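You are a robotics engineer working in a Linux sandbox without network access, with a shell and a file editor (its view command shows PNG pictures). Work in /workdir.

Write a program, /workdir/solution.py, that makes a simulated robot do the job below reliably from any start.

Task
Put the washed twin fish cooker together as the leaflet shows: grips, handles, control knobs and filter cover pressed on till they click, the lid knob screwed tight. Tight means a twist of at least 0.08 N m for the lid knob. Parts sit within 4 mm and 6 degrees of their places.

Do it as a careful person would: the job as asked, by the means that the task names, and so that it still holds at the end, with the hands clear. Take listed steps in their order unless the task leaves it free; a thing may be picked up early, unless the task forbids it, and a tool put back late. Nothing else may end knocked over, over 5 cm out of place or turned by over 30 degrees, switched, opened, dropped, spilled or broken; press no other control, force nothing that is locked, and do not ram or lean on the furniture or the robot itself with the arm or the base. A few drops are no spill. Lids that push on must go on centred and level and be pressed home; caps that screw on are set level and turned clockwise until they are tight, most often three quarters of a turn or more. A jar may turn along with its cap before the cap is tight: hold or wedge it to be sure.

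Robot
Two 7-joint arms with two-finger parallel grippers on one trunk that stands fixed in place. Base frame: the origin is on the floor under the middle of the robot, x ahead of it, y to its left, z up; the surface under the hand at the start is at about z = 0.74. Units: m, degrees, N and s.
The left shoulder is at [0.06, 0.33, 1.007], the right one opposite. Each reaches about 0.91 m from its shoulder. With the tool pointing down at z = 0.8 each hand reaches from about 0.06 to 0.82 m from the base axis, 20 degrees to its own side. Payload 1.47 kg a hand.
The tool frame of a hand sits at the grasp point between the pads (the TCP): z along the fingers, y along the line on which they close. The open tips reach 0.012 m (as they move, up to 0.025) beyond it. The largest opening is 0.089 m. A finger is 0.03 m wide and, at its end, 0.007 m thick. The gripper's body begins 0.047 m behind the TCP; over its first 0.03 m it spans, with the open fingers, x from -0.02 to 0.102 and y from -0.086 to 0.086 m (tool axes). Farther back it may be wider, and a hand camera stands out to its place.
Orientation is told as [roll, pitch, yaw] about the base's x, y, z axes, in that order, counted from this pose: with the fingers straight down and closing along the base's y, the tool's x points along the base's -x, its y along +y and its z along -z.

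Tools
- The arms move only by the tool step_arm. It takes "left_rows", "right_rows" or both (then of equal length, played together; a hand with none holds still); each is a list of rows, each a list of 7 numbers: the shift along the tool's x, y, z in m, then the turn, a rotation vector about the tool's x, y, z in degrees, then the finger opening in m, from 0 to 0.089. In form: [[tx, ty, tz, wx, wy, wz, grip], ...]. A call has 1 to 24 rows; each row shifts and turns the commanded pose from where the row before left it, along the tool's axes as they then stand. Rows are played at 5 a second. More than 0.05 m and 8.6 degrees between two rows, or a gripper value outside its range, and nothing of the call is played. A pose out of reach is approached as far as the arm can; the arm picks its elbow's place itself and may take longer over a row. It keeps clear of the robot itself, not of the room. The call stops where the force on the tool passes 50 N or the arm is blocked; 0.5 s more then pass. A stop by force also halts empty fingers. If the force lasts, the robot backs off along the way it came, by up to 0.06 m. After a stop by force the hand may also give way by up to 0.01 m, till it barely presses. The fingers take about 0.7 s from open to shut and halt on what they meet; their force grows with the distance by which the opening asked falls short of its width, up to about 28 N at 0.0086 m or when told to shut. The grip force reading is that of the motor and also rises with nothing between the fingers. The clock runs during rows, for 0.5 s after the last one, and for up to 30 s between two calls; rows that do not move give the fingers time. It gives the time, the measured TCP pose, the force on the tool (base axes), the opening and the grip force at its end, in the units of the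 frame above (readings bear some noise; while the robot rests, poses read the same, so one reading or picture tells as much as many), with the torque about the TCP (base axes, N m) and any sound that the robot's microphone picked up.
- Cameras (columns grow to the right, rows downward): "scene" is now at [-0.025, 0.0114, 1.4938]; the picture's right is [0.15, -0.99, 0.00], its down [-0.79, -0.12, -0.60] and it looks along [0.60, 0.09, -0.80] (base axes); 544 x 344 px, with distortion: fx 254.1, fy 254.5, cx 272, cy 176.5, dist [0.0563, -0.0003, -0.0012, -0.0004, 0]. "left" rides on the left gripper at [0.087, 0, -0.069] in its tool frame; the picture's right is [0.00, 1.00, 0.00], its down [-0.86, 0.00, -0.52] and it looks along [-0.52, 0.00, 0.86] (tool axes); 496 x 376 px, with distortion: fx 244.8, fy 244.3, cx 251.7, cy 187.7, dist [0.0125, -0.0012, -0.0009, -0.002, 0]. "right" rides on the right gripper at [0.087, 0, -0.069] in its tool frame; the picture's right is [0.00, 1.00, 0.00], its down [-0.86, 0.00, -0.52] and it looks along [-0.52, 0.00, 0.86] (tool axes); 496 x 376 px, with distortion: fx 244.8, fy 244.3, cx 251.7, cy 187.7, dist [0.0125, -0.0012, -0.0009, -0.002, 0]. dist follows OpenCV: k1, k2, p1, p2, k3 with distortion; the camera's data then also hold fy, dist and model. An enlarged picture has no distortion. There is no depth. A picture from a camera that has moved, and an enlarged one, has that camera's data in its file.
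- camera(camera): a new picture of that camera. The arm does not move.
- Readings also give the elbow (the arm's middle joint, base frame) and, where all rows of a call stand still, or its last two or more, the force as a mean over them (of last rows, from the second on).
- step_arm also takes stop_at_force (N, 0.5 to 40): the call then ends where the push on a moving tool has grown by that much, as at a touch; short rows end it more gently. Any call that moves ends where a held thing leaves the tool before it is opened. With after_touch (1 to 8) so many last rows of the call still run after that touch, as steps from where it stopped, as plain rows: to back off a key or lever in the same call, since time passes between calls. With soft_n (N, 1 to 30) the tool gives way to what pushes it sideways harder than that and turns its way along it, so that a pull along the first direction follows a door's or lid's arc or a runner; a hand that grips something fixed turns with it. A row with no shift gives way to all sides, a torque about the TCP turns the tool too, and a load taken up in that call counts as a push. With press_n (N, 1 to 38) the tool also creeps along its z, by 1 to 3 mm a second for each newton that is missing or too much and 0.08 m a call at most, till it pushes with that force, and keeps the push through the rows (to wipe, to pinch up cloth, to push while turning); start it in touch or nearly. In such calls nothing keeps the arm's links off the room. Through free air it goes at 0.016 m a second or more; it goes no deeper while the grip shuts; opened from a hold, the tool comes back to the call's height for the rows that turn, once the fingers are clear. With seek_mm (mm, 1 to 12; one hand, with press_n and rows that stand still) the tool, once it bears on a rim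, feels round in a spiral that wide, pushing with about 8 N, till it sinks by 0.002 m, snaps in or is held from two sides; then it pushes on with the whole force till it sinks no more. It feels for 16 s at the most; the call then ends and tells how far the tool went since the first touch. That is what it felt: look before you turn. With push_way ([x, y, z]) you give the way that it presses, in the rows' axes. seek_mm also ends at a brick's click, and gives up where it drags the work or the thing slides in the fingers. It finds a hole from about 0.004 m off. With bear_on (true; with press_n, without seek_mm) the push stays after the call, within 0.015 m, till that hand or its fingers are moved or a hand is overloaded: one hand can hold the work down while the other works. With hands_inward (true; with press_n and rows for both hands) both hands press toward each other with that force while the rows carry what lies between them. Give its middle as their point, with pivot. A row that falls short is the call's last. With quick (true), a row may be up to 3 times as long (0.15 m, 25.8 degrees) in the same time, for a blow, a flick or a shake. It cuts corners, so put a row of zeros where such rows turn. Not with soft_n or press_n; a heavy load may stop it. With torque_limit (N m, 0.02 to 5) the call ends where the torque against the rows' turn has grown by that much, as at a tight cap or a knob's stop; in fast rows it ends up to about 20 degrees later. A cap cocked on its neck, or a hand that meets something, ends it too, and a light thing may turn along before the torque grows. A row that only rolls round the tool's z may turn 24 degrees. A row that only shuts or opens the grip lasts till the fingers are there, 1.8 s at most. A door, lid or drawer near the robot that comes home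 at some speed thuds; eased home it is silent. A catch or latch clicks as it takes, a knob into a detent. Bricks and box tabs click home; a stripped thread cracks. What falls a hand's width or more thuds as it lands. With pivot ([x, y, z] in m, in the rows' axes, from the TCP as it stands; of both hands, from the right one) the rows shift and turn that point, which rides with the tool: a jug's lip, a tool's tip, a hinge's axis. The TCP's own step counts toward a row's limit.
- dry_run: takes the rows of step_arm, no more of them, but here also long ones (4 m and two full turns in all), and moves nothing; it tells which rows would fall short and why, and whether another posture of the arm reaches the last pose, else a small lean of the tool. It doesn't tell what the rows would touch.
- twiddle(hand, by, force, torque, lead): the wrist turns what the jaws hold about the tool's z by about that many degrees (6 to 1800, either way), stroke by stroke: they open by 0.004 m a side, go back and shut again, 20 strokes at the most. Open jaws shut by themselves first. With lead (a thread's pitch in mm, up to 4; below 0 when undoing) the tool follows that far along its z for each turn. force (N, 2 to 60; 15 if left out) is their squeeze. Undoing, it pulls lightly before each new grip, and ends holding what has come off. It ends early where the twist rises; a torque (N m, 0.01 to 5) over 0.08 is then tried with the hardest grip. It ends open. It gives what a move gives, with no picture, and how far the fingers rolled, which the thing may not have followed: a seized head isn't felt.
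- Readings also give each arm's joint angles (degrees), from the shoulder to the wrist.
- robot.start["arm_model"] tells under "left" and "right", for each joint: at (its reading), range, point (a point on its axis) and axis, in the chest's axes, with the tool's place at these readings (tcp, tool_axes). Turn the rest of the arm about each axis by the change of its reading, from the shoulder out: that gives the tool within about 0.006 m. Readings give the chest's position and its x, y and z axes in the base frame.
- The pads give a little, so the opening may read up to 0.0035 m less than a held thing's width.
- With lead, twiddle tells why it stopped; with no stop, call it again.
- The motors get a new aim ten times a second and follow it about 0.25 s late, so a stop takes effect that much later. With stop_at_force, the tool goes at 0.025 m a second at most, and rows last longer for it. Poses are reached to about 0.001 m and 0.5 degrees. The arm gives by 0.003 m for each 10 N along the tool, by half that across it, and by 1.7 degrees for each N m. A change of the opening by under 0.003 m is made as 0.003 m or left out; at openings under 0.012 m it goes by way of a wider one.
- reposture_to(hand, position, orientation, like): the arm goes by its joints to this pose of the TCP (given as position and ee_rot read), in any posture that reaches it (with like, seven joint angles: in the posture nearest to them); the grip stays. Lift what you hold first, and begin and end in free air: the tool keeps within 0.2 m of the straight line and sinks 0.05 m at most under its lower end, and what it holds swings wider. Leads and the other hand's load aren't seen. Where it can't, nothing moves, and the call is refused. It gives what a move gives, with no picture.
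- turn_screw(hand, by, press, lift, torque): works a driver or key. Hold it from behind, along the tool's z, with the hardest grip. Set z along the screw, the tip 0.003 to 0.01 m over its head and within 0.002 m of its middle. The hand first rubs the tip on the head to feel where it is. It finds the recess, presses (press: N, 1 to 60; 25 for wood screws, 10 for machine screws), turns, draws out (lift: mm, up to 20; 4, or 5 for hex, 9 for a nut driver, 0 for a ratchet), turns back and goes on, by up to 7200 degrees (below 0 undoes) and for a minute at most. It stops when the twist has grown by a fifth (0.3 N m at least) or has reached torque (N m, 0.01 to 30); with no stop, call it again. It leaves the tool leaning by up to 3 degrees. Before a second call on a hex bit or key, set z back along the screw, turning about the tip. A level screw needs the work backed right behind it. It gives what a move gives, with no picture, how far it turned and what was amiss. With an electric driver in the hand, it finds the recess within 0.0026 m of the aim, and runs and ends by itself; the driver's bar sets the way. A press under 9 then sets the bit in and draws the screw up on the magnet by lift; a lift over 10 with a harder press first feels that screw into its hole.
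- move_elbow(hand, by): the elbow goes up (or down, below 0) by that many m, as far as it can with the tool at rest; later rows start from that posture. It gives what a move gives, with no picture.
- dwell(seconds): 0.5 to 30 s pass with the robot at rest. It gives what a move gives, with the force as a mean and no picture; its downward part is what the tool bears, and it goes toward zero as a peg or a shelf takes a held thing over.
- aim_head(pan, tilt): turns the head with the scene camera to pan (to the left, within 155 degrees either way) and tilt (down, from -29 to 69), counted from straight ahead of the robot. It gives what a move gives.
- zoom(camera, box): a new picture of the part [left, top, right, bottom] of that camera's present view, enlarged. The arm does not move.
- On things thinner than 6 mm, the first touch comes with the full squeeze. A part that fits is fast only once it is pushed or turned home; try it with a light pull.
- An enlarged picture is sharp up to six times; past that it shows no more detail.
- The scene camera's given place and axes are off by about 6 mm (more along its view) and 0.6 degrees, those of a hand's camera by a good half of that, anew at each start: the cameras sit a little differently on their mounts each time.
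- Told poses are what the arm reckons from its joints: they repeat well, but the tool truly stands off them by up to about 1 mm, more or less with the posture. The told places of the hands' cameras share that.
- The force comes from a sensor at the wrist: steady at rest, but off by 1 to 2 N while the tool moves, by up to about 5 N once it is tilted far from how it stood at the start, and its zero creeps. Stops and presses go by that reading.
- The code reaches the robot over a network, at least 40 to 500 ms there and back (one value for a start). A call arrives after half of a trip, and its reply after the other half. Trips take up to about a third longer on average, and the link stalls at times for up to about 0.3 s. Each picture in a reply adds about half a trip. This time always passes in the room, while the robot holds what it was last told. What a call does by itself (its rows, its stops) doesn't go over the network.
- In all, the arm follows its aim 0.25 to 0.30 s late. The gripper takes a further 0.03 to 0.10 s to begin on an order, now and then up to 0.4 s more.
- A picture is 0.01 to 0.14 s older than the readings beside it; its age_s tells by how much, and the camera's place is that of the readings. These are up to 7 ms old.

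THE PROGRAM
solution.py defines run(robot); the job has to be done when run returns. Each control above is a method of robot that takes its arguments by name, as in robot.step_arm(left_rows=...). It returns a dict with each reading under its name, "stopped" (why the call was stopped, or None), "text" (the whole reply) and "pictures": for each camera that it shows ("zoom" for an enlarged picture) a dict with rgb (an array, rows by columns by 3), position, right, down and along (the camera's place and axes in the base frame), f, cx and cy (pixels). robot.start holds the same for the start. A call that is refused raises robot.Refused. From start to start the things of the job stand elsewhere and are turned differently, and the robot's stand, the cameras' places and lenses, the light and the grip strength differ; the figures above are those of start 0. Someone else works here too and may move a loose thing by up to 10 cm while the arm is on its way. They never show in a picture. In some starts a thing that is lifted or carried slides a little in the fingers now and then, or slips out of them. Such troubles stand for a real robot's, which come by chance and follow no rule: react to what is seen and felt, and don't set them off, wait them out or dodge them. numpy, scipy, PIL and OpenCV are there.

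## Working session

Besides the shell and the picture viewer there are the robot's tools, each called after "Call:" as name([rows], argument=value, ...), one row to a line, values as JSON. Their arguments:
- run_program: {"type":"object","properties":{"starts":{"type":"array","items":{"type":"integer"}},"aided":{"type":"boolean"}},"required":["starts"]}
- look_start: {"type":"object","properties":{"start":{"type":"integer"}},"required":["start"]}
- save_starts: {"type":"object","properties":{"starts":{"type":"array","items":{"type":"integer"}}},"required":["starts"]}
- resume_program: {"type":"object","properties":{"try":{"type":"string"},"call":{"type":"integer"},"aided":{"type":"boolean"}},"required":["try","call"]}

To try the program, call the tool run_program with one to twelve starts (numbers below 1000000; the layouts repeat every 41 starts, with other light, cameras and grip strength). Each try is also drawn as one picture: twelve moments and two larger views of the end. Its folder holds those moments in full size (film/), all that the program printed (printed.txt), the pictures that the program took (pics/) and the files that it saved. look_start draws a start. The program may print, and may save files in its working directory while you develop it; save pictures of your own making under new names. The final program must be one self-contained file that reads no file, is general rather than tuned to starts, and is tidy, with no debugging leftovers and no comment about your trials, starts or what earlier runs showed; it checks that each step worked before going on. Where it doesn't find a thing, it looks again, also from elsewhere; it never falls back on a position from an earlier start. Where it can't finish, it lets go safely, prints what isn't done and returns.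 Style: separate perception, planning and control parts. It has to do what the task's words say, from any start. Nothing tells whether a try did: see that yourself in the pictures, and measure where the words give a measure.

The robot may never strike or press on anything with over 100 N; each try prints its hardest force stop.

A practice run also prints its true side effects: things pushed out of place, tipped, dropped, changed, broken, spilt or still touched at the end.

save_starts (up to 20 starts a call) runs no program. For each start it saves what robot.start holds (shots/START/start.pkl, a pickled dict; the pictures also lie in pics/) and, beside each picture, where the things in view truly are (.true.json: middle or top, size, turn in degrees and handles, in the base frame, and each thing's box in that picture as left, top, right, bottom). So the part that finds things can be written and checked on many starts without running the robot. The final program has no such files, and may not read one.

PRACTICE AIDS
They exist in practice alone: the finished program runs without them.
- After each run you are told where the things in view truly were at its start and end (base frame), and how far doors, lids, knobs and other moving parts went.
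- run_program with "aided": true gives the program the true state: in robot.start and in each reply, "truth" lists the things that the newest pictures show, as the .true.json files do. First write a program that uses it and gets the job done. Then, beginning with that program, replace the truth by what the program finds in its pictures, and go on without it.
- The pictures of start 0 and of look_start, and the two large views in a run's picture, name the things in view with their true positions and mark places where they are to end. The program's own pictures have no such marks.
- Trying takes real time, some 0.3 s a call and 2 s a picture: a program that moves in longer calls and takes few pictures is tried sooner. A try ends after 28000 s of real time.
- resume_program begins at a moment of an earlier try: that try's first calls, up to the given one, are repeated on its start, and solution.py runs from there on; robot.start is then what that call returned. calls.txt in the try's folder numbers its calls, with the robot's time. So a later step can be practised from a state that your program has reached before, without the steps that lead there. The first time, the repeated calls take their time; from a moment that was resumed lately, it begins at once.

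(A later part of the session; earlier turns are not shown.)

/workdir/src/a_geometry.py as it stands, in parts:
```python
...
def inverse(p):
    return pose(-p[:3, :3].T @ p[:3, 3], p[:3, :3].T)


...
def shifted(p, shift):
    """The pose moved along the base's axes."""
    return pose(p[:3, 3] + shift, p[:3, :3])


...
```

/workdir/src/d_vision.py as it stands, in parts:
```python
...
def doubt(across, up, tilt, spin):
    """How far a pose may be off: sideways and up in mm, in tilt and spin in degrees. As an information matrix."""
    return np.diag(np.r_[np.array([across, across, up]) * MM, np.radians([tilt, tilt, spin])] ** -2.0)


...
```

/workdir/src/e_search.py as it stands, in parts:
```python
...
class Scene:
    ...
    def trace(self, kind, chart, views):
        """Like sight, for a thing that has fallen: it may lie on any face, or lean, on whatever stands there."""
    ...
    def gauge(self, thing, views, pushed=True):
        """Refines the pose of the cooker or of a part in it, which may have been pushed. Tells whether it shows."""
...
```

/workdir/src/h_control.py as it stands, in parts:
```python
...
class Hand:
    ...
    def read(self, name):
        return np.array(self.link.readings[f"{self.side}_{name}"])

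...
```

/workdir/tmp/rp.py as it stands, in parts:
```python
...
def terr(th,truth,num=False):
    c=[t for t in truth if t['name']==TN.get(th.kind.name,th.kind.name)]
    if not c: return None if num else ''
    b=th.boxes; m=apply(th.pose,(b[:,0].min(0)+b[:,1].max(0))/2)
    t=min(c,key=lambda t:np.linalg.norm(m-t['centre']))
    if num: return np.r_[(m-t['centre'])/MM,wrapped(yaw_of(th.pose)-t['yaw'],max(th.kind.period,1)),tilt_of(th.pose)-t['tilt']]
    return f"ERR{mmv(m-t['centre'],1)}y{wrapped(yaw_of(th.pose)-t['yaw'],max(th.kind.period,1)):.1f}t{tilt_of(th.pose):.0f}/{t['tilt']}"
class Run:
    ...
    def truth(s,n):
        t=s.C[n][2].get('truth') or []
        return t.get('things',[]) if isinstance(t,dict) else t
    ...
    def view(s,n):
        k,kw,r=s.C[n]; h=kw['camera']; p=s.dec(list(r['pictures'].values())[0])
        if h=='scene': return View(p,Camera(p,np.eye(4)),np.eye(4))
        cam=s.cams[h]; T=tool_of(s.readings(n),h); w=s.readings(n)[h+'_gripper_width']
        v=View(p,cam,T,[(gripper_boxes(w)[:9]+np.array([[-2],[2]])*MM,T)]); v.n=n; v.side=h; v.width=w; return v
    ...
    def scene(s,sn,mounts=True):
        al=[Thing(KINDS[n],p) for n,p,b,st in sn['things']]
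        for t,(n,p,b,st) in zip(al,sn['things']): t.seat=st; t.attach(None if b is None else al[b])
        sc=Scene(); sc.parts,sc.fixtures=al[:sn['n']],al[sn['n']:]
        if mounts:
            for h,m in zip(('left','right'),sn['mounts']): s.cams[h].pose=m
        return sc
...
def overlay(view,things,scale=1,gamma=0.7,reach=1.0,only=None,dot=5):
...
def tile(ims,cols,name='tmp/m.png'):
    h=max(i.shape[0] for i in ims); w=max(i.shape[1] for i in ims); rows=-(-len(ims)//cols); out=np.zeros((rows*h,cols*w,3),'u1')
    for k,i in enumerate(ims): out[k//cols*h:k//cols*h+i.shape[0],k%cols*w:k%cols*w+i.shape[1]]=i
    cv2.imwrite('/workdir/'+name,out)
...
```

```bash
cd /workdir && cat src/h_control.py devhooks.py
```

```text
# ======================================================================================
# Control: moving, feeling and looking with the hands
# ======================================================================================


@dataclass(frozen=True)
class Pace:
    """The longest shift and turn of one row."""
    shift: float
    turn: float


BRISK, STEADY, GENTLE, CREEP = Pace(0.04, 8.0), Pace(0.025, 6.0), Pace(0.01, 2.5), Pace(0.0025, 1.5)


class Link:
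    """The robot, its newest readings and the clicks that it has heard."""

    def __init__(self, robot):
        self.robot, self.readings = robot, robot.start
        self.clicked = False

    def call(self, tool, **arguments):
        """Makes a call. A part has clicked from when it snaps on till when it pops off."""
        self.readings = getattr(self.robot, tool)(**arguments)
        for sound in re.findall(r"\b(snap|click|pop)", self.readings["text"].partition("heard:")[2].partition("\n")[0]):
            self.clicked = sound != "pop"
        return self.readings

    def picture(self, camera, box=None):
        if box is None:
            return self.robot.camera(camera=camera)["pictures"][camera]
        return self.robot.zoom(camera=camera, box=box)["pictures"]["zoom"]


def roll_pitch_yaw(rotation):
    yaw = heading(rotation[:, 0])
    pitch = heading((np.hypot(*rotation[:2, 0]), -rotation[2, 0]))
    rest = turn((0, 1, 0), -pitch) @ turn(UP, -yaw) @ rotation
    return [float(heading(rest[1:, 1])), float(pitch), float(yaw)]


class Hand:
    """One arm with its gripper and camera. Its home is out of the other arm's way."""

    def __init__(self, link, side, swivels, home, lean):
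        self.link, self.side = link, side
        self.arm = Arm(link.readings, side, swivels)
        self.home = self.arm.facing_out(self.arm.shoulder + home, lean)
        self.camera = Camera(link.readings["pictures"][side], self.pose)
        self.opening, self.load, self.gripped = WIDEST, None, None

    def read(self, name):
        return np.array(self.link.readings[f"{self.side}_{name}"])

    @property
    def pose(self):
        return pose(self.read("position"), Rotation.from_euler("xyz", self.read("ee_rot"), degrees=True).as_matrix()) @ DOWN

    @property
    def joints(self):
        return self.read("joint angles")

    @property
    def width(self):
        return float(np.clip(self.read("gripper_width"), 0, WIDEST))

    @property
    def bodies(self):
        return self.arm.bodies(self.joints, self.width)

    @property
    def clamps(self):
        """Whether something keeps the fingers from closing as far as they are told."""
        return self.width > self.opening + 2 * MM

    def inward(self, point):
        """The level direction from a point to the shoulder."""
        return unit((self.arm.shoulder - point) * (1, 1, 0))

    def play(self, steps, **options):
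        """Plays steps along the tool's axes. Tells whether a touch that was asked for has ended them."""
        rows = [[*map(float, step), float(self.opening)] for step in steps]
        stopped = self.link.call("step_arm", **{f"{self.side}_rows": rows}, **options)["stopped"]
        if stopped and not (options and "force" in stopped or "seek_mm" in options):
            raise Setback(f"the {self.side} hand was {stopped}")
        return bool(stopped)

    def follow(self, path, pace, **options):
        """Moves through the poses, easing in and out. Tells whether it ended at a touch."""
        path = [self.pose, *path]
        steps = np.array([difference(b, a) for a, b in itertools.pairwise(path)])
        lengths = np.maximum(np.linalg.norm(steps[:, :3], axis=1) / pace.shift,
                             np.degrees(np.linalg.norm(steps[:, 3:], axis=1)) / pace.turn)
        marks = np.r_[0, np.cumsum(lengths + 1e-9)]
        for begin, end in itertools.pairwise(np.linspace(0, marks[-1], int(marks[-1] / 20) + 2)):
            count = int(np.ceil(end - begin))
            shares = np.r_[0.3, 0.7, np.ones(count - 2), 0.7, 0.3] if count > 2 else np.ones(count)
            places = np.interp(begin + (end - begin) * np.cumsum(shares) / shares.sum(), marks, np.arange(len(marks)))
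            legs = np.minimum(places.astype(int), len(steps) - 1)
            poses = [self.pose] + [nudged(path[leg], steps[leg] * (place - leg)) for leg, place in zip(legs, places)]
            moves = [difference(inverse(a) @ b, np.eye(4)) for a, b in itertools.pairwise(poses)]
            if self.play([np.r_[move[:3], np.degrees(move[3:])] for move in moves] + [np.zeros(6)], **options):
                return True
        return False

    def move(self, goal, pace=GENTLE, **options):
        """Goes straight to the pose and corrects what the readings show to be left. Tells whether it touched."""
        for _ in range(3):
            if alike(self.pose, goal, 0.9 * MM, 0.6):
                break
            if self.follow([goal], pace, **options):
                return True
        return False

    def swing(self, goal, posture):
        """Goes by the joints, in parts short enough for the tool to stay near the straight line."""
        halfway = (self.joints + posture) / 2
        middle, ends = self.arm.tools(halfway)[0], np.array([self.pose[:3, 3], goal[:3, 3]])
        divisible = np.abs(posture - self.joints).max() > 20
        if not divisible or (np.linalg.norm(middle[:3, 3] - ends.mean(0)) < 0.15 and middle[2, 3] > ends[:, 2].min() - 0.03):
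            try:
                stopped = self.link.call("reposture_to", hand=self.side, position=goal[:3, 3].tolist(),
                                         orientation=roll_pitch_yaw((goal @ DOWN)[:3, :3]), like=posture.tolist())["stopped"]
            except self.link.robot.Refused as refusal:
                if not divisible:
                    raise Setback(f"the {self.side} arm can't swing there: {refusal}") from refusal
            else:
                if stopped:
                    raise Setback(f"the {self.side} hand was {stopped}")
                return
        self.swing(middle, halfway)
        self.swing(goal, posture)

    def travel(self, legs):
        for leg in legs:
            if leg.swing:
                self.swing(leg.tools[-1], leg.joints[-1])
            elif not all(alike(self.pose, tool, MM, 1) for tool in leg.tools):
                self.follow(leg.tools, STEADY if self.load else BRISK)

    def grip(self, opening):
        self.opening = min(opening, WIDEST)
        if abs(self.width - self.opening) > 1.5 * MM:
            self.play([np.zeros(6)])

    def hold(self, thing):
        """Notes what the hand holds from now on and how it has gripped that, or that it holds nothing."""
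        if self.load and self.load.base is self:
            self.load.attach(None)
        self.load = thing
        if thing:
            thing.attach(self)
            self.gripped = thing.offset

    def back_off(self, distance):
        self.move(self.pose @ pose((0, 0, -distance)), STEADY)

    def press(self, force, lean=0.3, **options):
        """Pushes down with the force and eases off again. A lean toward the shoulder makes up for the arm's give."""
        way = unit(lean * self.inward(self.pose[:3, 3]) - UP) @ self.pose[:3, :3]
        self.play([np.zeros(6)] * 6, press_n=force, push_way=way.tolist(), **options)
        self.play([np.zeros(6)] * 6, press_n=1, push_way=way.tolist())

    def twiddle(self, angle, torque, lead):
        """Turns what the jaws hold. Tells by how much, and whether it has become tight."""
        text = self.link.call("twiddle", hand=self.side, by=angle, force=15, torque=torque, lead=lead)["text"]
        self.opening = self.width
        rolled = re.search(r"fingers rolled: (-?[\d.]+)", text)
        return float(rolled[1]) if rolled else 0.0, "rose to the torque" in text

    def look(self, points=None):
        """A new view, enlarged to the points if any are given."""
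        picture = self.link.picture(self.side, None if points is None else self.camera.box_around(points, self.pose))
        return View(picture, self.camera, self.pose, [(gripper_boxes(self.width)[:9] + np.array([[-2], [2]]) * MM, self.pose)])
import sys,time,pickle,traceback; sys.path.insert(0,'/workdir')
import dev
KINDS={k.name:k for k in PARTS+[TABLE,WIDE_MAT,NARROW_MAT,LEAFLET,WALL,UNSEEN,STAND]}
TN={'housing':'fish cooker housing','pot':'enamel oil pot','heater':'heater unit','guard':'element guard','basket':'small fry basket','lid':'fish cooker lid','red knob':'red heat knob','white knob':'white timer knob','handle':'basket handle'}
class D: rec=None; crew=None; fitter=None; log=None; looks=None; truth=[]; t0=time.time()
def T(*a):
    D.log.write(f"{D.rec._n-1:4d} {D.crew.link.readings.get('clock',0) if D.crew else 0:5.0f} "+' '.join(str(x) for x in a)+'\n'); D.log.flush()
def mmv(v,d=1): return '('+' '.join(f'{x/MM:.{d}f}' for x in v)+')'
def ps(p): return f"{mmv(p[:3,3],0)}y{yaw_of(p):.0f}t{tilt_of(p):.0f}"
def dv(a,b,frame=None):
    d=difference(a,b); R=np.eye(3) if frame is None else frame[:3,:3].T
    return mmv(R@d[:3])+'['+' '.join(f'{x:.1f}' for x in np.degrees(R@d[3:]))+']'
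def terr(th):
    c=[t for t in D.truth if t['name']==TN.get(th.kind.name,th.kind.name)]
    if not c: return ''
    b=th.boxes; m=apply(th.pose,(b[:,0].min(0)+b[:,1].max(0))/2)
    t=min(c,key=lambda t:np.linalg.norm(m-t['centre']))
    return f"ERR{mmv(m-t['centre'],0)}y{wrapped(yaw_of(th.pose)-t['yaw'],max(th.kind.period,1)):.0f}t{tilt_of(th.pose):.0f}/{t['tilt']}"
def snap():
    c=D.crew; al=c.scene.parts+c.scene.fixtures
    return dict(things=[(t.kind.name,t.pose,al.index(t.base) if isinstance(t.base,Thing) else None,t.seat) for t in al],n=len(c.scene.parts),
        mounts=[h.camera.pose for h in (c.left,c.right)],told=D.told,open=[h.opening for h in (c.left,c.right)],mounted=[al.index(t) for t in D.fitter.mounted] if D.fitter else [],clicked=[al.index(t) for t in D.fitter.clicked_on] if D.fitter else [])
def keep(tag,views): pickle.dump((tag,D.rec._n-1,[(getattr(v,'n',0),getattr(v,'side','scene'),getattr(v,'width',0)) for v in views],snap()),D.looks); D.looks.flush()
def hook(cls,name):
    def deco(f):
        old=getattr(cls,name); setattr(cls,name,lambda self,*a,**k:f(old,self,*a,**k))
    return deco
@hook(Link,'picture')
def _(old,self,*a):
    p=old(self,*a); t=D.rec.last.get('truth') or []; D.truth=t.get('things',[]) if isinstance(t,dict) else t; return p
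@hook(Link,'call')
def _(old,self,tool,**k):
    if len(D.setbacks)>int(OPTS.get('cap',9)) or time.time()-D.t0>int(OPTS.get('secs',3000)): raise KeyError('dev cap')
    r=old(self,tool,**k)
    ex=[l[:150] for l in r['text'].split('\n') if not l.startswith(('left_','right_','chest','head','clock','stops so','left joints','right joints','hardest press'))]
    h=D.crew.right if 'right_rows' in k or k.get('hand')=='right' else D.crew.left
    o={a:b for a,b in k.items() if a in('press_n','seek_mm','by')}
    if ex or o: T('   >',tool,o or '',mmv(h.pose[:3,3]),'F',h.read('wrist_force').tolist(),'w',round(h.width/MM,1),ex)
    return r
@hook(Hand,'look')
def _(old,self,*a):
    v=old(self,*a); v.n=D.rec._n-1; v.side=self.side; v.width=self.width; return v
@hook(Scene,'measure')
def _(old,self,thing,views,*a):
    b=thing.pose; s=old(self,thing,views,*a); T('  measure',thing.kind.name,f'{s:.2f}',ps(thing.pose),dv(thing.pose,b),terr(thing)); keep('measure '+thing.kind.name,views); return s
@hook(Scene,'sight')
def _(old,self,kind,*a,**k):
    t=time.time(); r=old(self,kind,*a,**k); T('  sight',kind.name,f'{r[1]:.2f}',r[0] and ps(r[0].pose),f'{time.time()-t:.1f}s'); return r
@hook(Scene,'refind')
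def _(old,self,thing,views,radius,fallen=False):
    t=time.time()
    if fallen: keep(f'prehunt {radius} '+thing.kind.name,views)
    r=old(self,thing,views,radius,fallen)
    if fallen: T('  HUNT',radius,thing.kind.name,f'{r:.2f}',ps(thing.pose),terr(thing),f'{time.time()-t:.0f}s'); keep('hunt '+thing.kind.name,views)
    return r
@hook(Scene,'sits')
def _(old,self,t,*a):
    b=t.pose; r=old(self,t,*a); T('  sits',r,f'{D.share:.2f}',dv(t.pose,b)); return r
@hook(Router,'skimming')
def _(old,self,j,a,b):
    t=time.time(); r=old(self,j,a,b)
    if np.linalg.norm((a-b)[:2,3])>0.06: T('  skim',r and f"len {np.linalg.norm(np.diff(r[1].tools[:,:2,3],axis=0),axis=1).sum():.2f}/{np.linalg.norm((a-b)[:2,3]):.2f}",f'{time.time()-t:.1f}s')
    return r
_fb=fit_best
def fit_best(*a):
    D.share=_fb(*a); return D.share
@hook(Fitter,'shift')
def _(old,self,part,thing,*a):
    T(' SHIFT',part.kind.name,'by',thing.kind.name,dv(thing.pose,thing.due)); return old(self,part,thing,*a)
@hook(Scene,'survey_table')
def _(old,self,views):
    old(self,views); T(' table',f'{D.share:.2f}',ps(self.all(TABLE)[0].pose))
@hook(Scene,'gauge')
def _(old,self,t,views,*a):
    b=t.pose; s=old(self,t,views,*a); par=t.base if isinstance(t.base,Thing) else self.all(HOUSING)[0]
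    T('  near' if a else '  gauge',f"{t.kind.name} {D.share:.2f} {dv(t.pose,b)}{terr(t)}",*(['due',dv(t.pose,t.due,par.pose)] if t.seat is not None else [])); keep('gauge '+t.kind.name,views); return s
@hook(Scene,'gauge_load')
def _(old,self,hand,views):
    t=hand.load; b=t.pose; r=old(self,hand,views); T('  load',f'{r:.2f}',dv(t.pose,b,hand.pose),terr(t)); keep('load '+t.kind.name,views); return r
@hook(Planner,'transfer')
def _(old,self,thing,*a):
    t=time.time(); p=('nudge' in OPTS and thing.kind not in BULKY and getattr(D,'rng',None) and D.rng.random()<float(OPTS['nudge']) and self.nudging(thing)) or old(self,thing,*a)
    if isinstance(p,Nudge): T(' plan NUDGE',p.hand.side,ps(p.start),ps(p.end),f'{time.time()-t:.1f}s'); return p
    u=thing.pose@p.grasp.hold
    T(' plan',p.hand.side,'FINAL' if p.final else 'pass' if p.taken_by else 'stage','hold',ps(p.grasp.hold),'tilt',round(180-tilt_of(u)),f'open {p.opening/MM:.0f}/{p.grasp.width/MM:.0f}','to',ps(p.place),f'{time.time()-t:.1f}s'); return p
@hook(Fitter,'lower')
def _(old,self,hand,thing,step,base,*a):
    r=old(self,hand,thing,step,base,*a); T('  landed',r,dv(thing.pose,base.pose@thing.seat,base.pose)); return r
@hook(Hand,'hold')
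def _(old,self,thing):
    old(self,thing)
    if thing: T('  gripped',f'{self.width/MM:.1f}',self.read('finger_force'),self.read('wrist_force').tolist())
@hook(Lookout,'calibrate')
def _(old,self,views):
    old(self,views)
    for h,t in zip(self.crew.planner.hands,D.told): T(' mount',h.side,dv(h.camera.pose,t))
@hook(Fitter,'mount')
def _(old,self,step):
    k=len(self.mounted); D.fitter=self
    if k>=int(OPTS.get('upto',99)): raise KeyError('dev stop')
    T('STEP',k,step.part.name,f'real {time.time()-D.t0:.0f}s'); pickle.dump(snap(),open(f'state_{k}.pkl','wb')); old(self,step)
def _init(self,*a):
    Exception.__init__(self,*a); T('SETBACK',str(a[0])[:200]); D.setbacks.append(f'{len(D.fitter.mounted) if D.fitter else -1}:{str(a[0])[:50]}')
Setback.__init__=_init
@hook(Crew,'__init__')
def _(old,self,robot):
    if 'resume' in OPTS:
        now=robot.start; robot.start=dev.calls(OPTS.get('origin',OPTS['resume']))[0][2]
    old(self,robot); D.crew=self; D.told=[h.camera.pose for h in (self.left,self.right)]
    if 'resume' in OPTS:
        s=pickle.load(open(dev.folder(OPTS['resume'])+f"/state_{OPTS['step']}.pkl",'rb')); D.state=s
        self.link.readings=now if 'left_position' in now else robot.dwell(seconds=0.5)
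        al=[Thing(KINDS[n],p) for n,p,b,st in s['things']]
        for t,(n,p,b,st) in zip(al,s['things']): t.seat=st; t.attach(None if b is None else al[b])
        self.scene.parts,self.scene.fixtures=al[:s['n']],al[s['n']:]; D.mounted=[al[i] for i in s['mounted']]; D.clicked=[al[i] for i in s['clicked']]
        for h,m,o in zip((self.left,self.right),s['mounts'],s['open']): h.camera.pose=m; h.opening=o
if 'resume' in OPTS:
    Lookout.survey=lambda self:None
    @hook(Fitter,'__init__')
    def _(old,self,*a): old(self,*a); self.mounted=D.mounted; self.clicked_on=D.clicked
    @hook(Fitter,'mount')
    def _(old,self,step):
        if [s is step for s in STEPS].index(True)>=int(OPTS['step']): old(self,step)
def exp_flip(robot):
    crew=Crew(robot); lookout=Lookout(crew); F=Fitter(crew,lookout); D.fitter=F; lookout.survey(); S=crew.scene; P=crew.planner
    pickle.dump(snap(),open('state_0.pkl','wb'))
    n=int(os.getcwd().split('start')[-1]) if 'start' in os.getcwd() else int(abs(robot.start['left_position'][0])*1e4)
    groups=[(RED_KNOB,GRIP,COVER),(WHITE_KNOB,HANDLE,CUP),(COVER,HANDLE,GRIP)]
    def seat_of(step): return (S.all(HOUSING)[0].pose if step.base is HOUSING else seat_of([s for s in STEPS if s.part is step.base][0]))@pose(np.array(step.seat)*MM)
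    def flip(t): t.pose=t.pose@about(t.hull.mean(1)[0],turn((0,1,0),180))
    for kind in groups[n%3]:
        t=min(S.all(kind),key=lambda t:np.linalg.norm(t.middle-crew.left.arm.shoulder)); step=[s for s in STEPS if s.part is kind][0]; seat=seat_of(step)
        T('STEP',0,kind.name)
        try:
            lookout.look_round(t,.03); 
            if t.pose[2,2]<0: flip(t)
            for really_up in (True,False):
                flip(t)
                def check(hand,thing):
                    if really_up: flip(thing)
                    V=[hand.look(),hand.look(thing.corners)]; S.refind(thing,V,.12) if really_up else S.measure(thing,V)
                    if really_up: flip(thing)
                lookout.check_on=check
                for _ in range(4):
                    plan=P.transfer(t,step,seat,True)
                    if not F.take(plan,t): continue
                    passed=plan.taken_by
                    if passed: plan=F.pass_on(plan,t,step,seat)
                    F.put_down(plan,t)
                    if passed: break
                T('FLIPPED',kind.name,really_up); b=t.pose; lookout.look_round(t,.03)
                if t.pose[2,2]<0: flip(t)
        except Setback:
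            F.recover()
    for h in P.hands: crew.park(h)
import os
_run=globals()['exp_'+OPTS['exp']] if 'exp' in OPTS else run
def run(robot):
    D.rec=dev.Recorder(robot); D.log=open('trace.txt','w'); D.looks=open('looks.pkl','wb'); D.setbacks=[]; D.t0=time.time(); D.crew=D.fitter=None
    try: _run(D.rec)
    except Exception: T(traceback.format_exc()); print(traceback.format_exc()[-100:])
    T('END',f'real {time.time()-D.t0:.0f}s'); print(f'real {time.time()-D.t0:.0f}s',D.setbacks[:8])
    pickle.dump(snap(),open('state_end.pkl','wb'))
@hook(Scene,'tell_twins')
def _(old,self,t,views):
    b=t.pose; old(self,t,views)
    if t.kind.mark: T('  twins',len(views),ps(b),'->',ps(t.pose),terr(t)); keep('twins '+t.kind.name,views)
if 'stress' in OPTS:
    D.count=None; D.rng=None
    @hook(Hand,'hold')
    def _(old,self,thing):
        old(self,thing); D.count=None
        if D.rng is None: D.rng=np.random.default_rng(int(abs(self.link.robot.start['left_position'][0])*1e4)+int(OPTS.get('seed',0)))
        if thing and thing.kind is not HEATER and D.rng.random()<float(OPTS.get('late',OPTS['stress']) if len(D.fitter.mounted)>9 else OPTS['stress']): D.count=int(D.rng.integers(6,34))
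    @hook(Hand,'play')
    def _(old,self,steps,**o):
        if D.count is None or not self.load or o or len(steps)<4: return old(self,steps,**o)
        if D.count>len(steps)-2: D.count-=len(steps)-2; return old(self,steps,**o)
        k=D.count; D.count=None; w=min(self.width+0.012,WIDEST)
        rows=[[*map(float,s),float(self.opening if i<k else w)] for i,s in enumerate(steps[:k+2])]
        T('STRESS',self.load.kind.name,ps(self.load.pose))
        self.link.call('step_arm',**{f'{self.side}_rows':rows}); old(self,[np.zeros(6)])
        raise Setback('stress: the held thing left the tool')
@hook(Fitter,'point')
def _(old,self,hand,knob,seat):
    b=hand.pose; old(self,hand,knob,seat); T('  point',dv(hand.pose,b),dv(knob.pose,seat),terr(knob))
@hook(Scene,'confirm')
def _(old,self,thing,views):
    b=thing.pose; s=old(self,thing,views); T('  confirm',thing.kind.name,f'{s:.2f}',ps(thing.pose),dv(thing.pose,b),terr(thing)); keep('confirm '+thing.kind.name,views); return s
```

```bash
cd /workdir && cat tmp/g6.py && export OMP_NUM_THREADS=1 OPENBLAS_NUM_THREADS=1 && timeout 300 python tmp/g6.py | cut -c1-220 | tail -60; sed -n 283,341p src/g_plan.py
```

```text
import re,glob
for d in sorted(glob.glob('/workdir/runs/03[2-9]_*')):
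    try: L=open(d+'/trace.txt').read().split('\n')
    except: continue
    step=-1; out=[]
    for l in L:
        m=re.search(r'STEP (\d+)',l)
        if m: step=int(m[1])
        m=re.search(r'^\s*(\d+).*gauge basket \S+ \((\S+) (\S+) (\S+)\)',l)
        if m and step>=12 and abs(float(m[2]))+abs(float(m[3]))>2.5: out.append(f'{step}@{m[1]}:{m[2]},{m[3]}')
    if out: print(d[-12:],step,out[:8])
037_start127 16 ['15@611:-0.6,-4.6', '15@611:-0.4,-6.8']
037_start129 16 ['15@680:-1.5,1.3']
038_start137 16 ['15@713:-1.3,1.6']
038_start142 16 ['13@975:-5.6,0.4', '13@975:-7.0,-0.2']
039_start170 16 ['15@838:0.7,6.7', '15@838:0.1,5.1']
039_start178 16 ['13@1143:-7.1,0.6', '13@1143:-4.3,-0.3']
    def berth(self, hand, thing):
        """What to add to a thing's boxes: the helping hand keeps well off the cooker."""
        return self.BERTH * (hand is not self.hands[0] and thing.stack[0].kind is HOUSING)

    def bodies(self, hand, without=None, parked=True):
        """What is in a hand's way, with the other arm parked or as it is."""
        result = [(thing.boxes + self.berth(hand, thing), thing.pose)
                  for thing in self.scene.parts + self.scene.fixtures if not thing.borne_by([without])]
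        result += [(self.SHOULDER, pose(each.arm.shoulder)) for each in self.hands]
        other = self.other(hand)
        joints = other.arm.solve(other.home)[0] if parked else other.joints
        return result + [(self.TRUNK, np.eye(4)), *other.arm.bodies(joints, other.width)]

    def standing_things(self, hand, without):
        """What rises over the mats."""
        return Space([(thing.boxes + self.berth(hand, thing) / 2, thing.pose) for thing in self.scene.parts + self.scene.fixtures
                      if not thing.borne_by([without]) and thing.corners[:, 2].max() > MAT_TOP + 4 * MM])

    def router(self, hand):
        load = hand.load and (hand.load.boxes, hand.load.offset)
        return Router(hand.arm, Space(self.bodies(hand, hand.load, False)), hand.width, load)

    def rate(self, hand, thing, place, grasps, rise=0.01, holds=None):
        """What each grasp costs with the thing in a place (inf if it won't do), and the best opening for it."""
        tools = place @ np.reshape([grasp.hold for grasp in grasps] if holds is None else holds, (-1, 4, 4))
        costs, openings = np.full(len(grasps), np.inf), np.zeros(len(grasps))
        tilts = np.degrees(np.arccos(np.clip(-tools[:, 2, 2], -1, 1)))
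        usable = np.flatnonzero(tilts < 76)
        if not len(usable):
            return costs, openings
        lifted = tools[usable].copy()
        lifted[:, 2, 3] += rise
        joints, slacks = hand.arm.solve(lifted)
        costs[usable] = np.where(hand.arm.allows(joints) & (slacks > 3 * MM), (tilts[usable] / 30) ** 2
                                 + ramp(slacks, 0.02, 0) + 1.5 * ramp(np.abs(joints[:, 6]), 120, 167), np.inf)
        bodies = self.bodies(hand, thing)
        around, with_thing = Space(bodies), Space(bodies + [(thing.boxes, place)])
        widths = np.array([grasp.width for grasp in grasps])
        for width in set(widths):
            group = np.flatnonzero(np.isfinite(costs) & (widths == width))
            if len(group):
                shut = around.clearance(tools[group], gripper_boxes(width), 3 * MM)
                costs[group] += np.where(shut > 1.2 * MM, ramp(shut, 3 * MM, 0) * 2, np.inf)
            group = group[np.isfinite(costs[group])]
            if len(group):
                choices = np.unique(np.minimum(width + np.array([5, 8, 13, 22]) * MM, WIDEST))
                way_in = tools[group, None] @ np.array([pose((0, 0, -back)) for back in (0, 0.02, *[self.HOVER] * 3)])
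                way_in[..., 2, 3] += (0, 0, 0, 0.035, 0.08)
                gaps = np.array([with_thing.clearance(way_in, gripper_boxes(opening), 6 * MM).reshape(-1, 5).min(1)
                                 for opening in choices])
                best = (np.minimum(gaps, 3 * MM) + 0.3 * gaps + 0.01 * choices[:, None]).argmax(0)
                room, openings[group] = gaps[best, np.arange(len(group))], choices[best]
                costs[group] += np.where(room > 1.2 * MM, ramp(room, 3 * MM, 0) * 2
                                         + ramp(openings[group] - width, 13 * MM, 3 * MM), np.inf)
        usable = np.flatnonzero(np.isfinite(costs))
        if len(usable):
            postures = [hand.arm.solve(tools[usable] @ pose((0, 0, -back)))[0] for back in (0, self.HOVER)]
            room = np.min([around.distance(hand.arm.balls(joints)).min(1) for joints in postures], 0) - Arm.BALL
            costs[usable] += np.where(room > Router.ELBOW_MARGIN, ramp(room, 0.04, 0), np.inf)
```

```bash
cd /workdir && cat tmp/rp.py tmp/ed.py; sed -n 150,299p src/d_vision.py
```

```text
"""replay helpers: views of a run by call number, snapshots, overlays"""
import sys,time,json,glob,pickle; sys.path.insert(0,'/workdir'); sys.path.insert(0,'/workdir/tmp')
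import dev
exec(dev.source('h'))
KINDS={k.name:k for k in PARTS+[TABLE,WIDE_MAT,NARROW_MAT,LEAFLET,WALL,UNSEEN,STAND]}
TN={'housing':'fish cooker housing','pot':'enamel oil pot','heater':'heater unit','guard':'element guard','basket':'small fry basket','lid':'fish cooker lid','red knob':'red heat knob','white knob':'white timer knob','handle':'basket handle'}
def tool_of(st,h): return pose(st[h+'_position'],Rotation.from_euler('xyz',st[h+'_ee_rot'],degrees=True).as_matrix())@DOWN
def mmv(v,d=1): return '('+' '.join(f'{x/MM:.{d}f}' for x in v)+')'
def ps(p,d=0): return f"{mmv(p[:3,3],d)}y{yaw_of(p):.{d}f}t{tilt_of(p):.{d}f}"
def dv(a,b,frame=None):
    d=difference(a,b); R=np.eye(3) if frame is None else frame[:3,:3].T
    return mmv(R@d[:3])+'['+' '.join(f'{x:.1f}' for x in np.degrees(R@d[3:]))+']'
def start_truth(n):
    out=[]
    for f in sorted(glob.glob(f'/workdir/shots/{n%41}/pics/*.true.json')): out+=json.load(open(f))['things']
    return out
def terr(th,truth,num=False):
    c=[t for t in truth if t['name']==TN.get(th.kind.name,th.kind.name)]
    if not c: return None if num else ''
    b=th.boxes; m=apply(th.pose,(b[:,0].min(0)+b[:,1].max(0))/2)
    t=min(c,key=lambda t:np.linalg.norm(m-t['centre']))
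    if num: return np.r_[(m-t['centre'])/MM,wrapped(yaw_of(th.pose)-t['yaw'],max(th.kind.period,1)),tilt_of(th.pose)-t['tilt']]
    return f"ERR{mmv(m-t['centre'],1)}y{wrapped(yaw_of(th.pose)-t['yaw'],max(th.kind.period,1)):.1f}t{tilt_of(th.pose):.0f}/{t['tilt']}"
class Run:
    def __init__(s,run,origin=None):
        s.dir=dev.folder(run); s.C=dev.calls(run,False); s.start=int(s.dir.split('start')[-1].split('_')[0])
        st=(dev.calls(origin,False) if origin else s.C)[0][2]; P={k:s.dec(p) for k,p in st['pictures'].items()}
        s.cams={h:Camera(P[h],tool_of(st,h)) for h in('left','right')}; s.first=P; s.looks=[]
        for c in s.cams.values(): c.told=c.pose
        try:
            with open(s.dir+'/looks.pkl','rb') as f:
                while True: s.looks.append(pickle.load(f))
        except (EOFError,FileNotFoundError): pass
    def dec(s,p): return {**p,'rgb':cv2.imdecode(p['png'],1)}
    def readings(s,n):
        while 'left_position' not in s.C[n][2]: n-=1
        return s.C[n][2]
    def truth(s,n):
        t=s.C[n][2].get('truth') or []
        return t.get('things',[]) if isinstance(t,dict) else t
    def pics(s,a=0,b=10**9,side=None): return [n for n,(k,kw,r) in enumerate(s.C) if k in('camera','zoom') and a<=n<=b and kw['camera']!='scene' and side in(None,kw['camera'])]
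    def view(s,n):
        k,kw,r=s.C[n]; h=kw['camera']; p=s.dec(list(r['pictures'].values())[0])
        if h=='scene': return View(p,Camera(p,np.eye(4)),np.eye(4))
        cam=s.cams[h]; T=tool_of(s.readings(n),h); w=s.readings(n)[h+'_gripper_width']
        v=View(p,cam,T,[(gripper_boxes(w)[:9]+np.array([[-2],[2]])*MM,T)]); v.n=n; v.side=h; v.width=w; return v
    def state(s,k): return pickle.load(open(f'{s.dir}/state_{k}.pkl','rb'))
    def scene(s,sn,mounts=True):
        al=[Thing(KINDS[n],p) for n,p,b,st in sn['things']]
        for t,(n,p,b,st) in zip(al,sn['things']): t.seat=st; t.attach(None if b is None else al[b])
        sc=Scene(); sc.parts,sc.fixtures=al[:sn['n']],al[sn['n']:]
        if mounts:
            for h,m in zip(('left','right'),sn['mounts']): s.cams[h].pose=m
        return sc
    def look(s,n): return [l for l in s.looks if l[1]<=n][-1]
def overlay(view,things,scale=1,gamma=0.7,reach=1.0,only=None,dot=5):
    im=((view.rgb[...,::-1]/255.)**gamma*255).astype('u1')
    if scale!=1: im=cv2.resize(im,None,fx=scale,fy=scale,interpolation=cv2.INTER_CUBIC)
    im=np.ascontiguousarray(im)
    for t in only or things:
        e=Edges(t,view,things)
        if len(e.local)<1: continue
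        pts,g,o,tr=e.measure(reach*MM)
        for p,k in zip(view.project(pts)[0],tr):
            q=(p+0.5)*scale-0.5; cv2.circle(im,(int(q[0]*8),int(q[1]*8)),dot,(0,255,0) if k>0.3 else (0,0,255),-1,cv2.LINE_AA,3)
    return im
def tile(ims,cols,name='tmp/m.png'):
    h=max(i.shape[0] for i in ims); w=max(i.shape[1] for i in ims); rows=-(-len(ims)//cols); out=np.zeros((rows*h,cols*w,3),'u1')
    for k,i in enumerate(ims): out[k//cols*h:k//cols*h+i.shape[0],k%cols*w:k%cols*w+i.shape[1]]=i
    cv2.imwrite('/workdir/'+name,out)
def crop(view,things,thing,px=220,size=None,only=None,plain=False):
    p,d=view.project(thing.middle); r=max(12,(size or np.ptp(thing.corners,axis=0).max()*0.9)*view.f/d); k=px/(2*r)
    v=overlay(view,things,k,only=only or [thing],dot=6) if not plain else cv2.resize(((view.rgb[...,::-1]/255.)**0.7*255).astype('u1'),None,fx=k,fy=k,interpolation=cv2.INTER_CUBIC)
    v=cv2.copyMakeBorder(v,px,px,px,px,0); c=((p+0.5)*k+px).astype(int).clip(px//2,np.array(v.shape[1::-1])-px//2-1)
    return v[c[1]-px//2:c[1]+px//2,c[0]-px//2:c[0]+px//2].copy()
def survey_views(R):
    end=[int(l.split()[0]) for l in open(R.dir+'/trace.txt') if 'mount left' in l][0]
    return [R.view(n) for n in R.pics(0,end)]
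def first_state(R): return R.state(0 if glob.glob(R.dir+'/state_0.pkl') else 'end')
class FakeLink:
    def __init__(s,R): s.readings={**R.C[0][2],'pictures':R.first}
def crew_at(R,n,sn=None):
    """hands, scene and planner as they were after call n"""
    L=FakeLink(R); H=[Hand(L,'left',(0,15,-15),(0.41,0.29,0.15),20),Hand(L,'right',*RIGHT)]
    L.readings=R.readings(n); sn=sn or R.look(n)[3]; S=R.scene(sn)
    for h,m in zip(H,sn['mounts']): h.camera.pose=m
    return H,S,Planner(S,H)
RIGHT=((30,44,17),(0.44,0.09,0.55),90)
import re,os
os.chdir('/workdir/src')
F={f[0]:f for f in os.listdir('.') if f.endswith('.py')}
def sub(k,old,new):
    s=open(F[k]).read(); assert s.count(old)==1,(k,s.count(old),old); open(F[k],'w').write(s.replace(old,new))
def fn(k,name,new):
    """replace a function / method ('Class.name' or 'name'); new='' deletes it"""
    s=open(F[k]).read(); start=0; ind=''
    if '.' in name:
        c,name=name.split('.'); start=re.search(rf'^class {c}\b',s,re.M).start(); ind='    '
    m=re.compile(rf'^{ind}(@[^\n]*\n{ind})?(def|class) {name}\b.*?(?=^{ind}\S|^\S|\Z)',re.S|re.M).search(s,start); assert m,(k,name)
    old=m.group(0); tail=old[len(old.rstrip('\n')):]
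    open(F[k],'w').write(s[:m.start()]+(new.strip('\n')+tail if new else '')+s[m.end():])
        rows, points, across, shades = showing_edges(thing.kind.shape, apply(inverse(place), view.eye))
        keep = view.shows(apply(place, points), [other for other in others if other is not thing])
        self.local, self.across, self.shades = points[keep], across[keep], shades[keep]
        self.along, self.faces = rows[keep, 3:6], rows[keep, 9:12]

    def measure(self, reach):
        """Looks across each point for the picture's edge, within the reach.

        Returns the points, their gradients, the edges' offsets and how much each is to be trusted.
        """
        view, place = self.view, self.thing.pose
        points = apply(place, self.local)
        pixels, depths = view.project(points)
        along, outward = (view.project(apply(place, self.local + 1e-4 * way))[0] - pixels
                          for way in (self.along, self.across))
        along = unit(along)
        normals = along[:, ::-1] * (1, -1)
        normals *= np.sign(dot(normals, outward))
        scale = view.f / depths
        reaches = np.clip(reach * scale, 1.6, 40)[:, None]
        steps = np.arange(-np.ceil(reaches.max()) - 2, np.ceil(reaches.max()) + 3)
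        line = pixels[:, None] + steps[:, None] * normals[:, None]
        colours = np.array([view.sample(view.smooth, line + k * along[:, None]) for k in (-1.5, 0, 1.5)])
        before, on, after = colours - colours.mean(3, keepdims=True) * (self.shades == SHINY)[:, None, None]
        profile = (before + on + after) / 3
        slope, askew = (profile[:, 2:] - profile[:, :-2]) / 2, (after - before)[:, 1:-1] / 3
        strength = np.sqrt((slope ** 2).mean(2))
        straight = ramp(np.sqrt((askew ** 2).mean(2)) / (strength + 1e-3), 0.8, 0.35)[:, 1:-1]
        strength *= np.where(slope.mean(2) * self.shades[:, None] < -0.3 * strength, 0.2, 1.0)
        left, middle, right, steps = strength[:, :-2], strength[:, 1:-1], strength[:, 2:], steps[2:-2]
        near = steps / reaches
        merit = np.sqrt(middle) * np.exp(-0.7 * near ** 2) * straight
        merit *= (middle >= left) & (middle > right) & (np.abs(near) <= 1)
        best = (np.arange(len(merit)), merit.argmax(1))
        bend = np.minimum(left[best] - 2 * middle[best] + right[best], -1e-6)
        offsets = steps[best[1]] + np.clip((left[best] - right[best]) / (2 * bend), -0.5, 0.5)
        trust = (merit[best] > 0) * straight[best] * ramp(middle[best], 0.8, 3.5)
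        trust *= ramp((offsets / reaches[:, 0]) ** 2, 1, 0) ** 2
        noise = 3 * np.hypot(0.5, 0.3 * MM * scale)
        return points, view.gradient(pixels, normals) / (depths * noise)[:, None], offsets / noise, trust


def doubt(across, up, tilt, spin):
    """How far a pose may be off: sideways and up in mm, in tilt and spin in degrees. As an information matrix."""
    return np.diag(np.r_[np.array([across, across, up]) * MM, np.radians([tilt, tilt, spin])] ** -2.0)


def doubt_at_pads(place, tool, width, shifts, turns):
    """The doubt of a pose, given in mm and degrees along the tool's axes for the point between the pads."""
    pads = apply(tool, (0, 0, tip_reach(width) - 0.008)) - place[:3, 3]
    to_tool = block_diag(tool[:3, :3].T, tool[:3, :3].T)
    to_tool[:3, 3:] = tool[:3, :3].T @ np.cross(np.eye(3), pads).T
    return to_tool.T @ np.diag(np.r_[np.array(shifts) * MM, np.radians(turns)] ** -2.0) @ to_tool


VAST, WIDE, NARROW = (12, 10, 8, 6, 4, 3, 2, 1.5, 1), (6, 5, 4, 3, 2, 1.5, 1, 1), (2.5, 2, 1.5, 1, 1)


def fit(doubts, views, things, reaches):
    """Moves the keys of doubts till the edges of the things meet those in the views.

    A key is a camera, or a thing that moves with what is fixed to it. Returns the share of each thing's edges that was found.
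    """
    columns = {item: np.arange(6 * i, 6 * i + 6) for i, item in enumerate([*doubts, *views])}
    prior = block_diag(*doubts.values(), *[doubt(0.5, 0.5, 0.07, 0.07)] * len(views))
    starts, state = {item: item.pose for item in doubts}, np.zeros(len(prior))
    movers = [item for item in doubts if isinstance(item, Thing)]
    for number, reach in enumerate(reaches):
        if number % 3 == 0:
            sights = [(bearer, Edges(rider, view, things)) for rider in dict.fromkeys([*movers, *things])
                      if (bearer := rider.borne_by(movers, True)) for view in views]
            sights = [(thing, edges) for thing, edges in sights if len(edges.local) > 3]
        matrix, vector, found = prior.copy(), -prior @ state, {thing: [np.zeros(4)] for thing in movers}
        for thing, edges in sights:
            view = edges.view
            points, gradients, offsets, trust = edges.measure(reach * MM)
            by_view = -np.c_[gradients, np.cross(points - view.eye, gradients)]
            blocks = {thing: np.c_[gradients, np.cross(points - thing.pose[:3, 3], gradients)], view: by_view}
            if view.camera in doubts:
                blocks[view.camera] = (by_view.reshape(-1, 3) @ view.carrier[:3, :3]).reshape(-1, 6)
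            jacobian, index = np.hstack(list(blocks.values())), np.concatenate([columns[item] for item in blocks])
            matrix[np.ix_(index, index)] += jacobian.T @ (jacobian * trust[:, None])
            vector[index] += jacobian.T @ (offsets * trust)
            found[thing].append(trust)
        state += np.linalg.solve(matrix, vector)
        for item in doubts:
            item.pose = nudged(starts[item], state[columns[item]])
        for view in views:
            view.place(state[columns[view]])
    for view in views:
        view.place()
    return {thing: np.concatenate(trusts).mean() for thing, trusts in found.items()}


def fit_best(thing, guesses, views, things, credit=lambda place: 1):
    """Fits a thing from each guess (pose, doubt, reaches, handicap) and keeps the best. Returns its share found."""
    results = []
    for thing.pose, its_doubt, reaches, handicap in guesses:
        share = fit({thing: its_doubt}, views, things, reaches)[thing]
        results.append((share * (1 - handicap) * credit(thing.pose), share, thing.pose))
    _, share, thing.pose = max(results, key=lambda result: result[0])
    return share


def beside(place, distance=4 * MM, count=4):
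    """Poses a little to each side, from which a fit can get past a like edge next to the right one."""
    return [place @ pose((*shift, 0)) for shift in circle(distance, count=count)]


def leaning(place, angle=20):
    """The pose leant to each of its sides."""
    return [place @ pose(rotation=turn((*axis, 0), angle)) for axis in circle(1, count=4)]


def calibrate_on_fingers(camera, views):
    """Finds where a hand's camera sits from the open fingers in its views."""
    fingers, views = Thing(FINGERS, np.eye(4)), [view.in_carrier() for view in views]
    doubts = {fingers: doubt(0.01, 0.01, 0.01, 0.01), camera: doubt(4, 4, 0.3, 0.3)}
    told, results = camera.pose, []
    for shift in (0, -5, 5):
        camera.pose = shifted(told, (shift * MM, 0, 0))
        for view in views:
            view.place()
        results.append((fit(doubts, views, [], VAST)[fingers], camera.pose))
    camera.pose = max(results, key=lambda result: result[0])[1]


def colour_match(thing, views, things):
    """How well the thing's spots show their colours, from 0 to 1."""
    shape, matches = thing.kind.shape, [np.full(1, 0.5)]
    if not len(shape.spots):
        return 1.0
    points = apply(thing.pose, shape.spots)
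    for view in views:
        classes = colour_classes(view.sample(view.rgb, view.project(points)[0][None])[0], view.white)
        shown = view.shows(points, [other for other in things if other is not thing])
        matches.append(classes[shown, shape.colours[shown]])
    return np.concatenate(matches).mean()


def showing_through(thing, views, things):
    """The share of the edges that still show although the thing should hide them."""
    others, trusts = [other for other in things if other is not thing], [np.zeros(8 * len(views))]
    for other, view in itertools.product(others, views):
        if Space([(other.hull, other.pose)]).distance(thing.middle) < 0.06:
            edges = Edges(other, view, others)
            behind = ~view.shows(apply(other.pose, edges.local), [thing])
            if behind.any():
                trusts.append(edges.measure(MM)[3][behind])
    return np.concatenate(trusts).mean() if views else 0.0
```

```bash
cd /workdir && cat > tmp/g7.py <<'E'
exec(open('/workdir/tmp/rp.py').read())
ims=[]
for run in sys.argv[1:]:
    R=Run(run)
    a=[int(l.split()[0]) for l in open(R.dir+'/trace.txt') if 'STEP 12' in l]
    if not a: continue
    L=[l for l in R.looks if l[0]=='gauge guard' and l[1]<=a[0]][-1]
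    S=R.scene(L[3]); V=[R.view(n) for n,_,_ in L[2]]; g=S.all(GUARD)[0]; p=g.pose; h=S.all(HOUSING)[0].pose
    out=[]
    for dy in (0,-3,3,-6,6,-11,11):
        g.pose=shifted(p,h[:3,1]*dy*MM); s=fit({g:doubt(1,.1,.03,.4)},V,S.parts,NARROW)[g]; r1=(inverse(h)@g.pose)[1,3]/MM
        g.pose=shifted(p,h[:3,1]*dy*MM); S.gauge(g,V); r2=(inverse(h)@g.pose)[1,3]/MM
        out.append(f'{dy}:{s:.2f} {r1:.1f} {r2:.1f}')
    g.pose=p
    print(run,len(V),terr(g,R.truth(L[2][-1][0])),' | '.join(out),flush=True)
    ims+=[overlay(v,S.parts,1.3,only=[g]) for v in V[:1]]
tile(ims[:6],3)
E
export OMP_NUM_THREADS=1 OPENBLAS_NUM_THREADS=1; ls runs | grep -E '^03[89]' | tr '\n' ' '; time python tmp/g7.py 039_start170 039_start178 038_start142 038_start137 039_start169 039_start174
```

```text
038_start135 038_start136 038_start137 038_start138 038_start139 038_start140 038_start141 038_start142 038_start164 038_start165 038_start166 038_start167 039_start168 039_start169 039_start170 039_start171 039_start172 039_start173 039_start174 039_start175 039_start176 039_start177 039_start178 039_start179 039_start170 4 ERR(0.1 0.5 0.0)y0.4t0/0 0:0.72 -5.1 -5.1 | -3:0.45 -8.0 -5.3 | 3:0.38 -0.9 -5.1 | -6:0.40 -10.9 -5.3 | 6:0.38 0.4 -5.1 | -11:0.54 -16.4 -16.4 | 11:0.28 6.2 10.9
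039_start178 4 ERR(-0.5 -0.7 0.0)y-0.3t0/0 0:0.58 -3.7 -3.7 | -3:0.63 -6.5 -6.5 | 3:0.60 -2.3 -2.3 | -6:0.41 -10.0 -6.3 | 6:0.44 2.0 -3.9 | -11:0.58 -14.8 -14.8 | 11:0.49 7.0 10.8
038_start142 4 ERR(-0.5 0.5 -0.0)y-0.5t0/0 0:0.66 -7.1 -7.1 | -3:0.58 -8.9 -7.4 | 3:0.58 -5.1 -7.3 | -6:0.38 -13.4 -7.4 | 6:0.41 -0.7 -6.4 | -11:0.47 -17.1 -17.1 | 11:0.40 4.1 -4.3
038_start137 4 ERR(0.6 0.6 0.0)y0.2t0/0 0:0.73 -5.0 -5.0 | -3:0.67 -7.8 -7.8 | 3:0.59 -2.9 -4.9 | -6:0.42 -11.4 -7.8 | 6:0.58 0.9 -4.9 | -11:0.60 -15.4 -15.4 | 11:0.55 6.0 8.5
039_start169 4 ERR(-0.6 -0.2 0.0)y-0.0t0/0 0:0.59 -5.1 -5.1 | -3:0.59 -8.7 -8.7 | 3:0.55 -2.9 -4.8 | -6:0.44 -10.4 -9.0 | 6:0.43 0.9 -5.1 | -11:0.58 -16.2 -16.2 | 11:0.45 6.4 6.3
039_start174 4 ERR(0.3 -1.0 0.0)y0.4t0/0 0:0.73 -4.8 -4.8 | -3:0.36 -7.4 -4.8 | 3:0.34 -0.9 -4.7 | -6:0.33 -9.9 -4.8 | 6:0.36 0.5 -4.8 | -11:0.41 -17.3 -18.8 | 11:0.36 5.2 9.1
real	0m11.975s
user	0m11.405s
sys	0m0.465s
```

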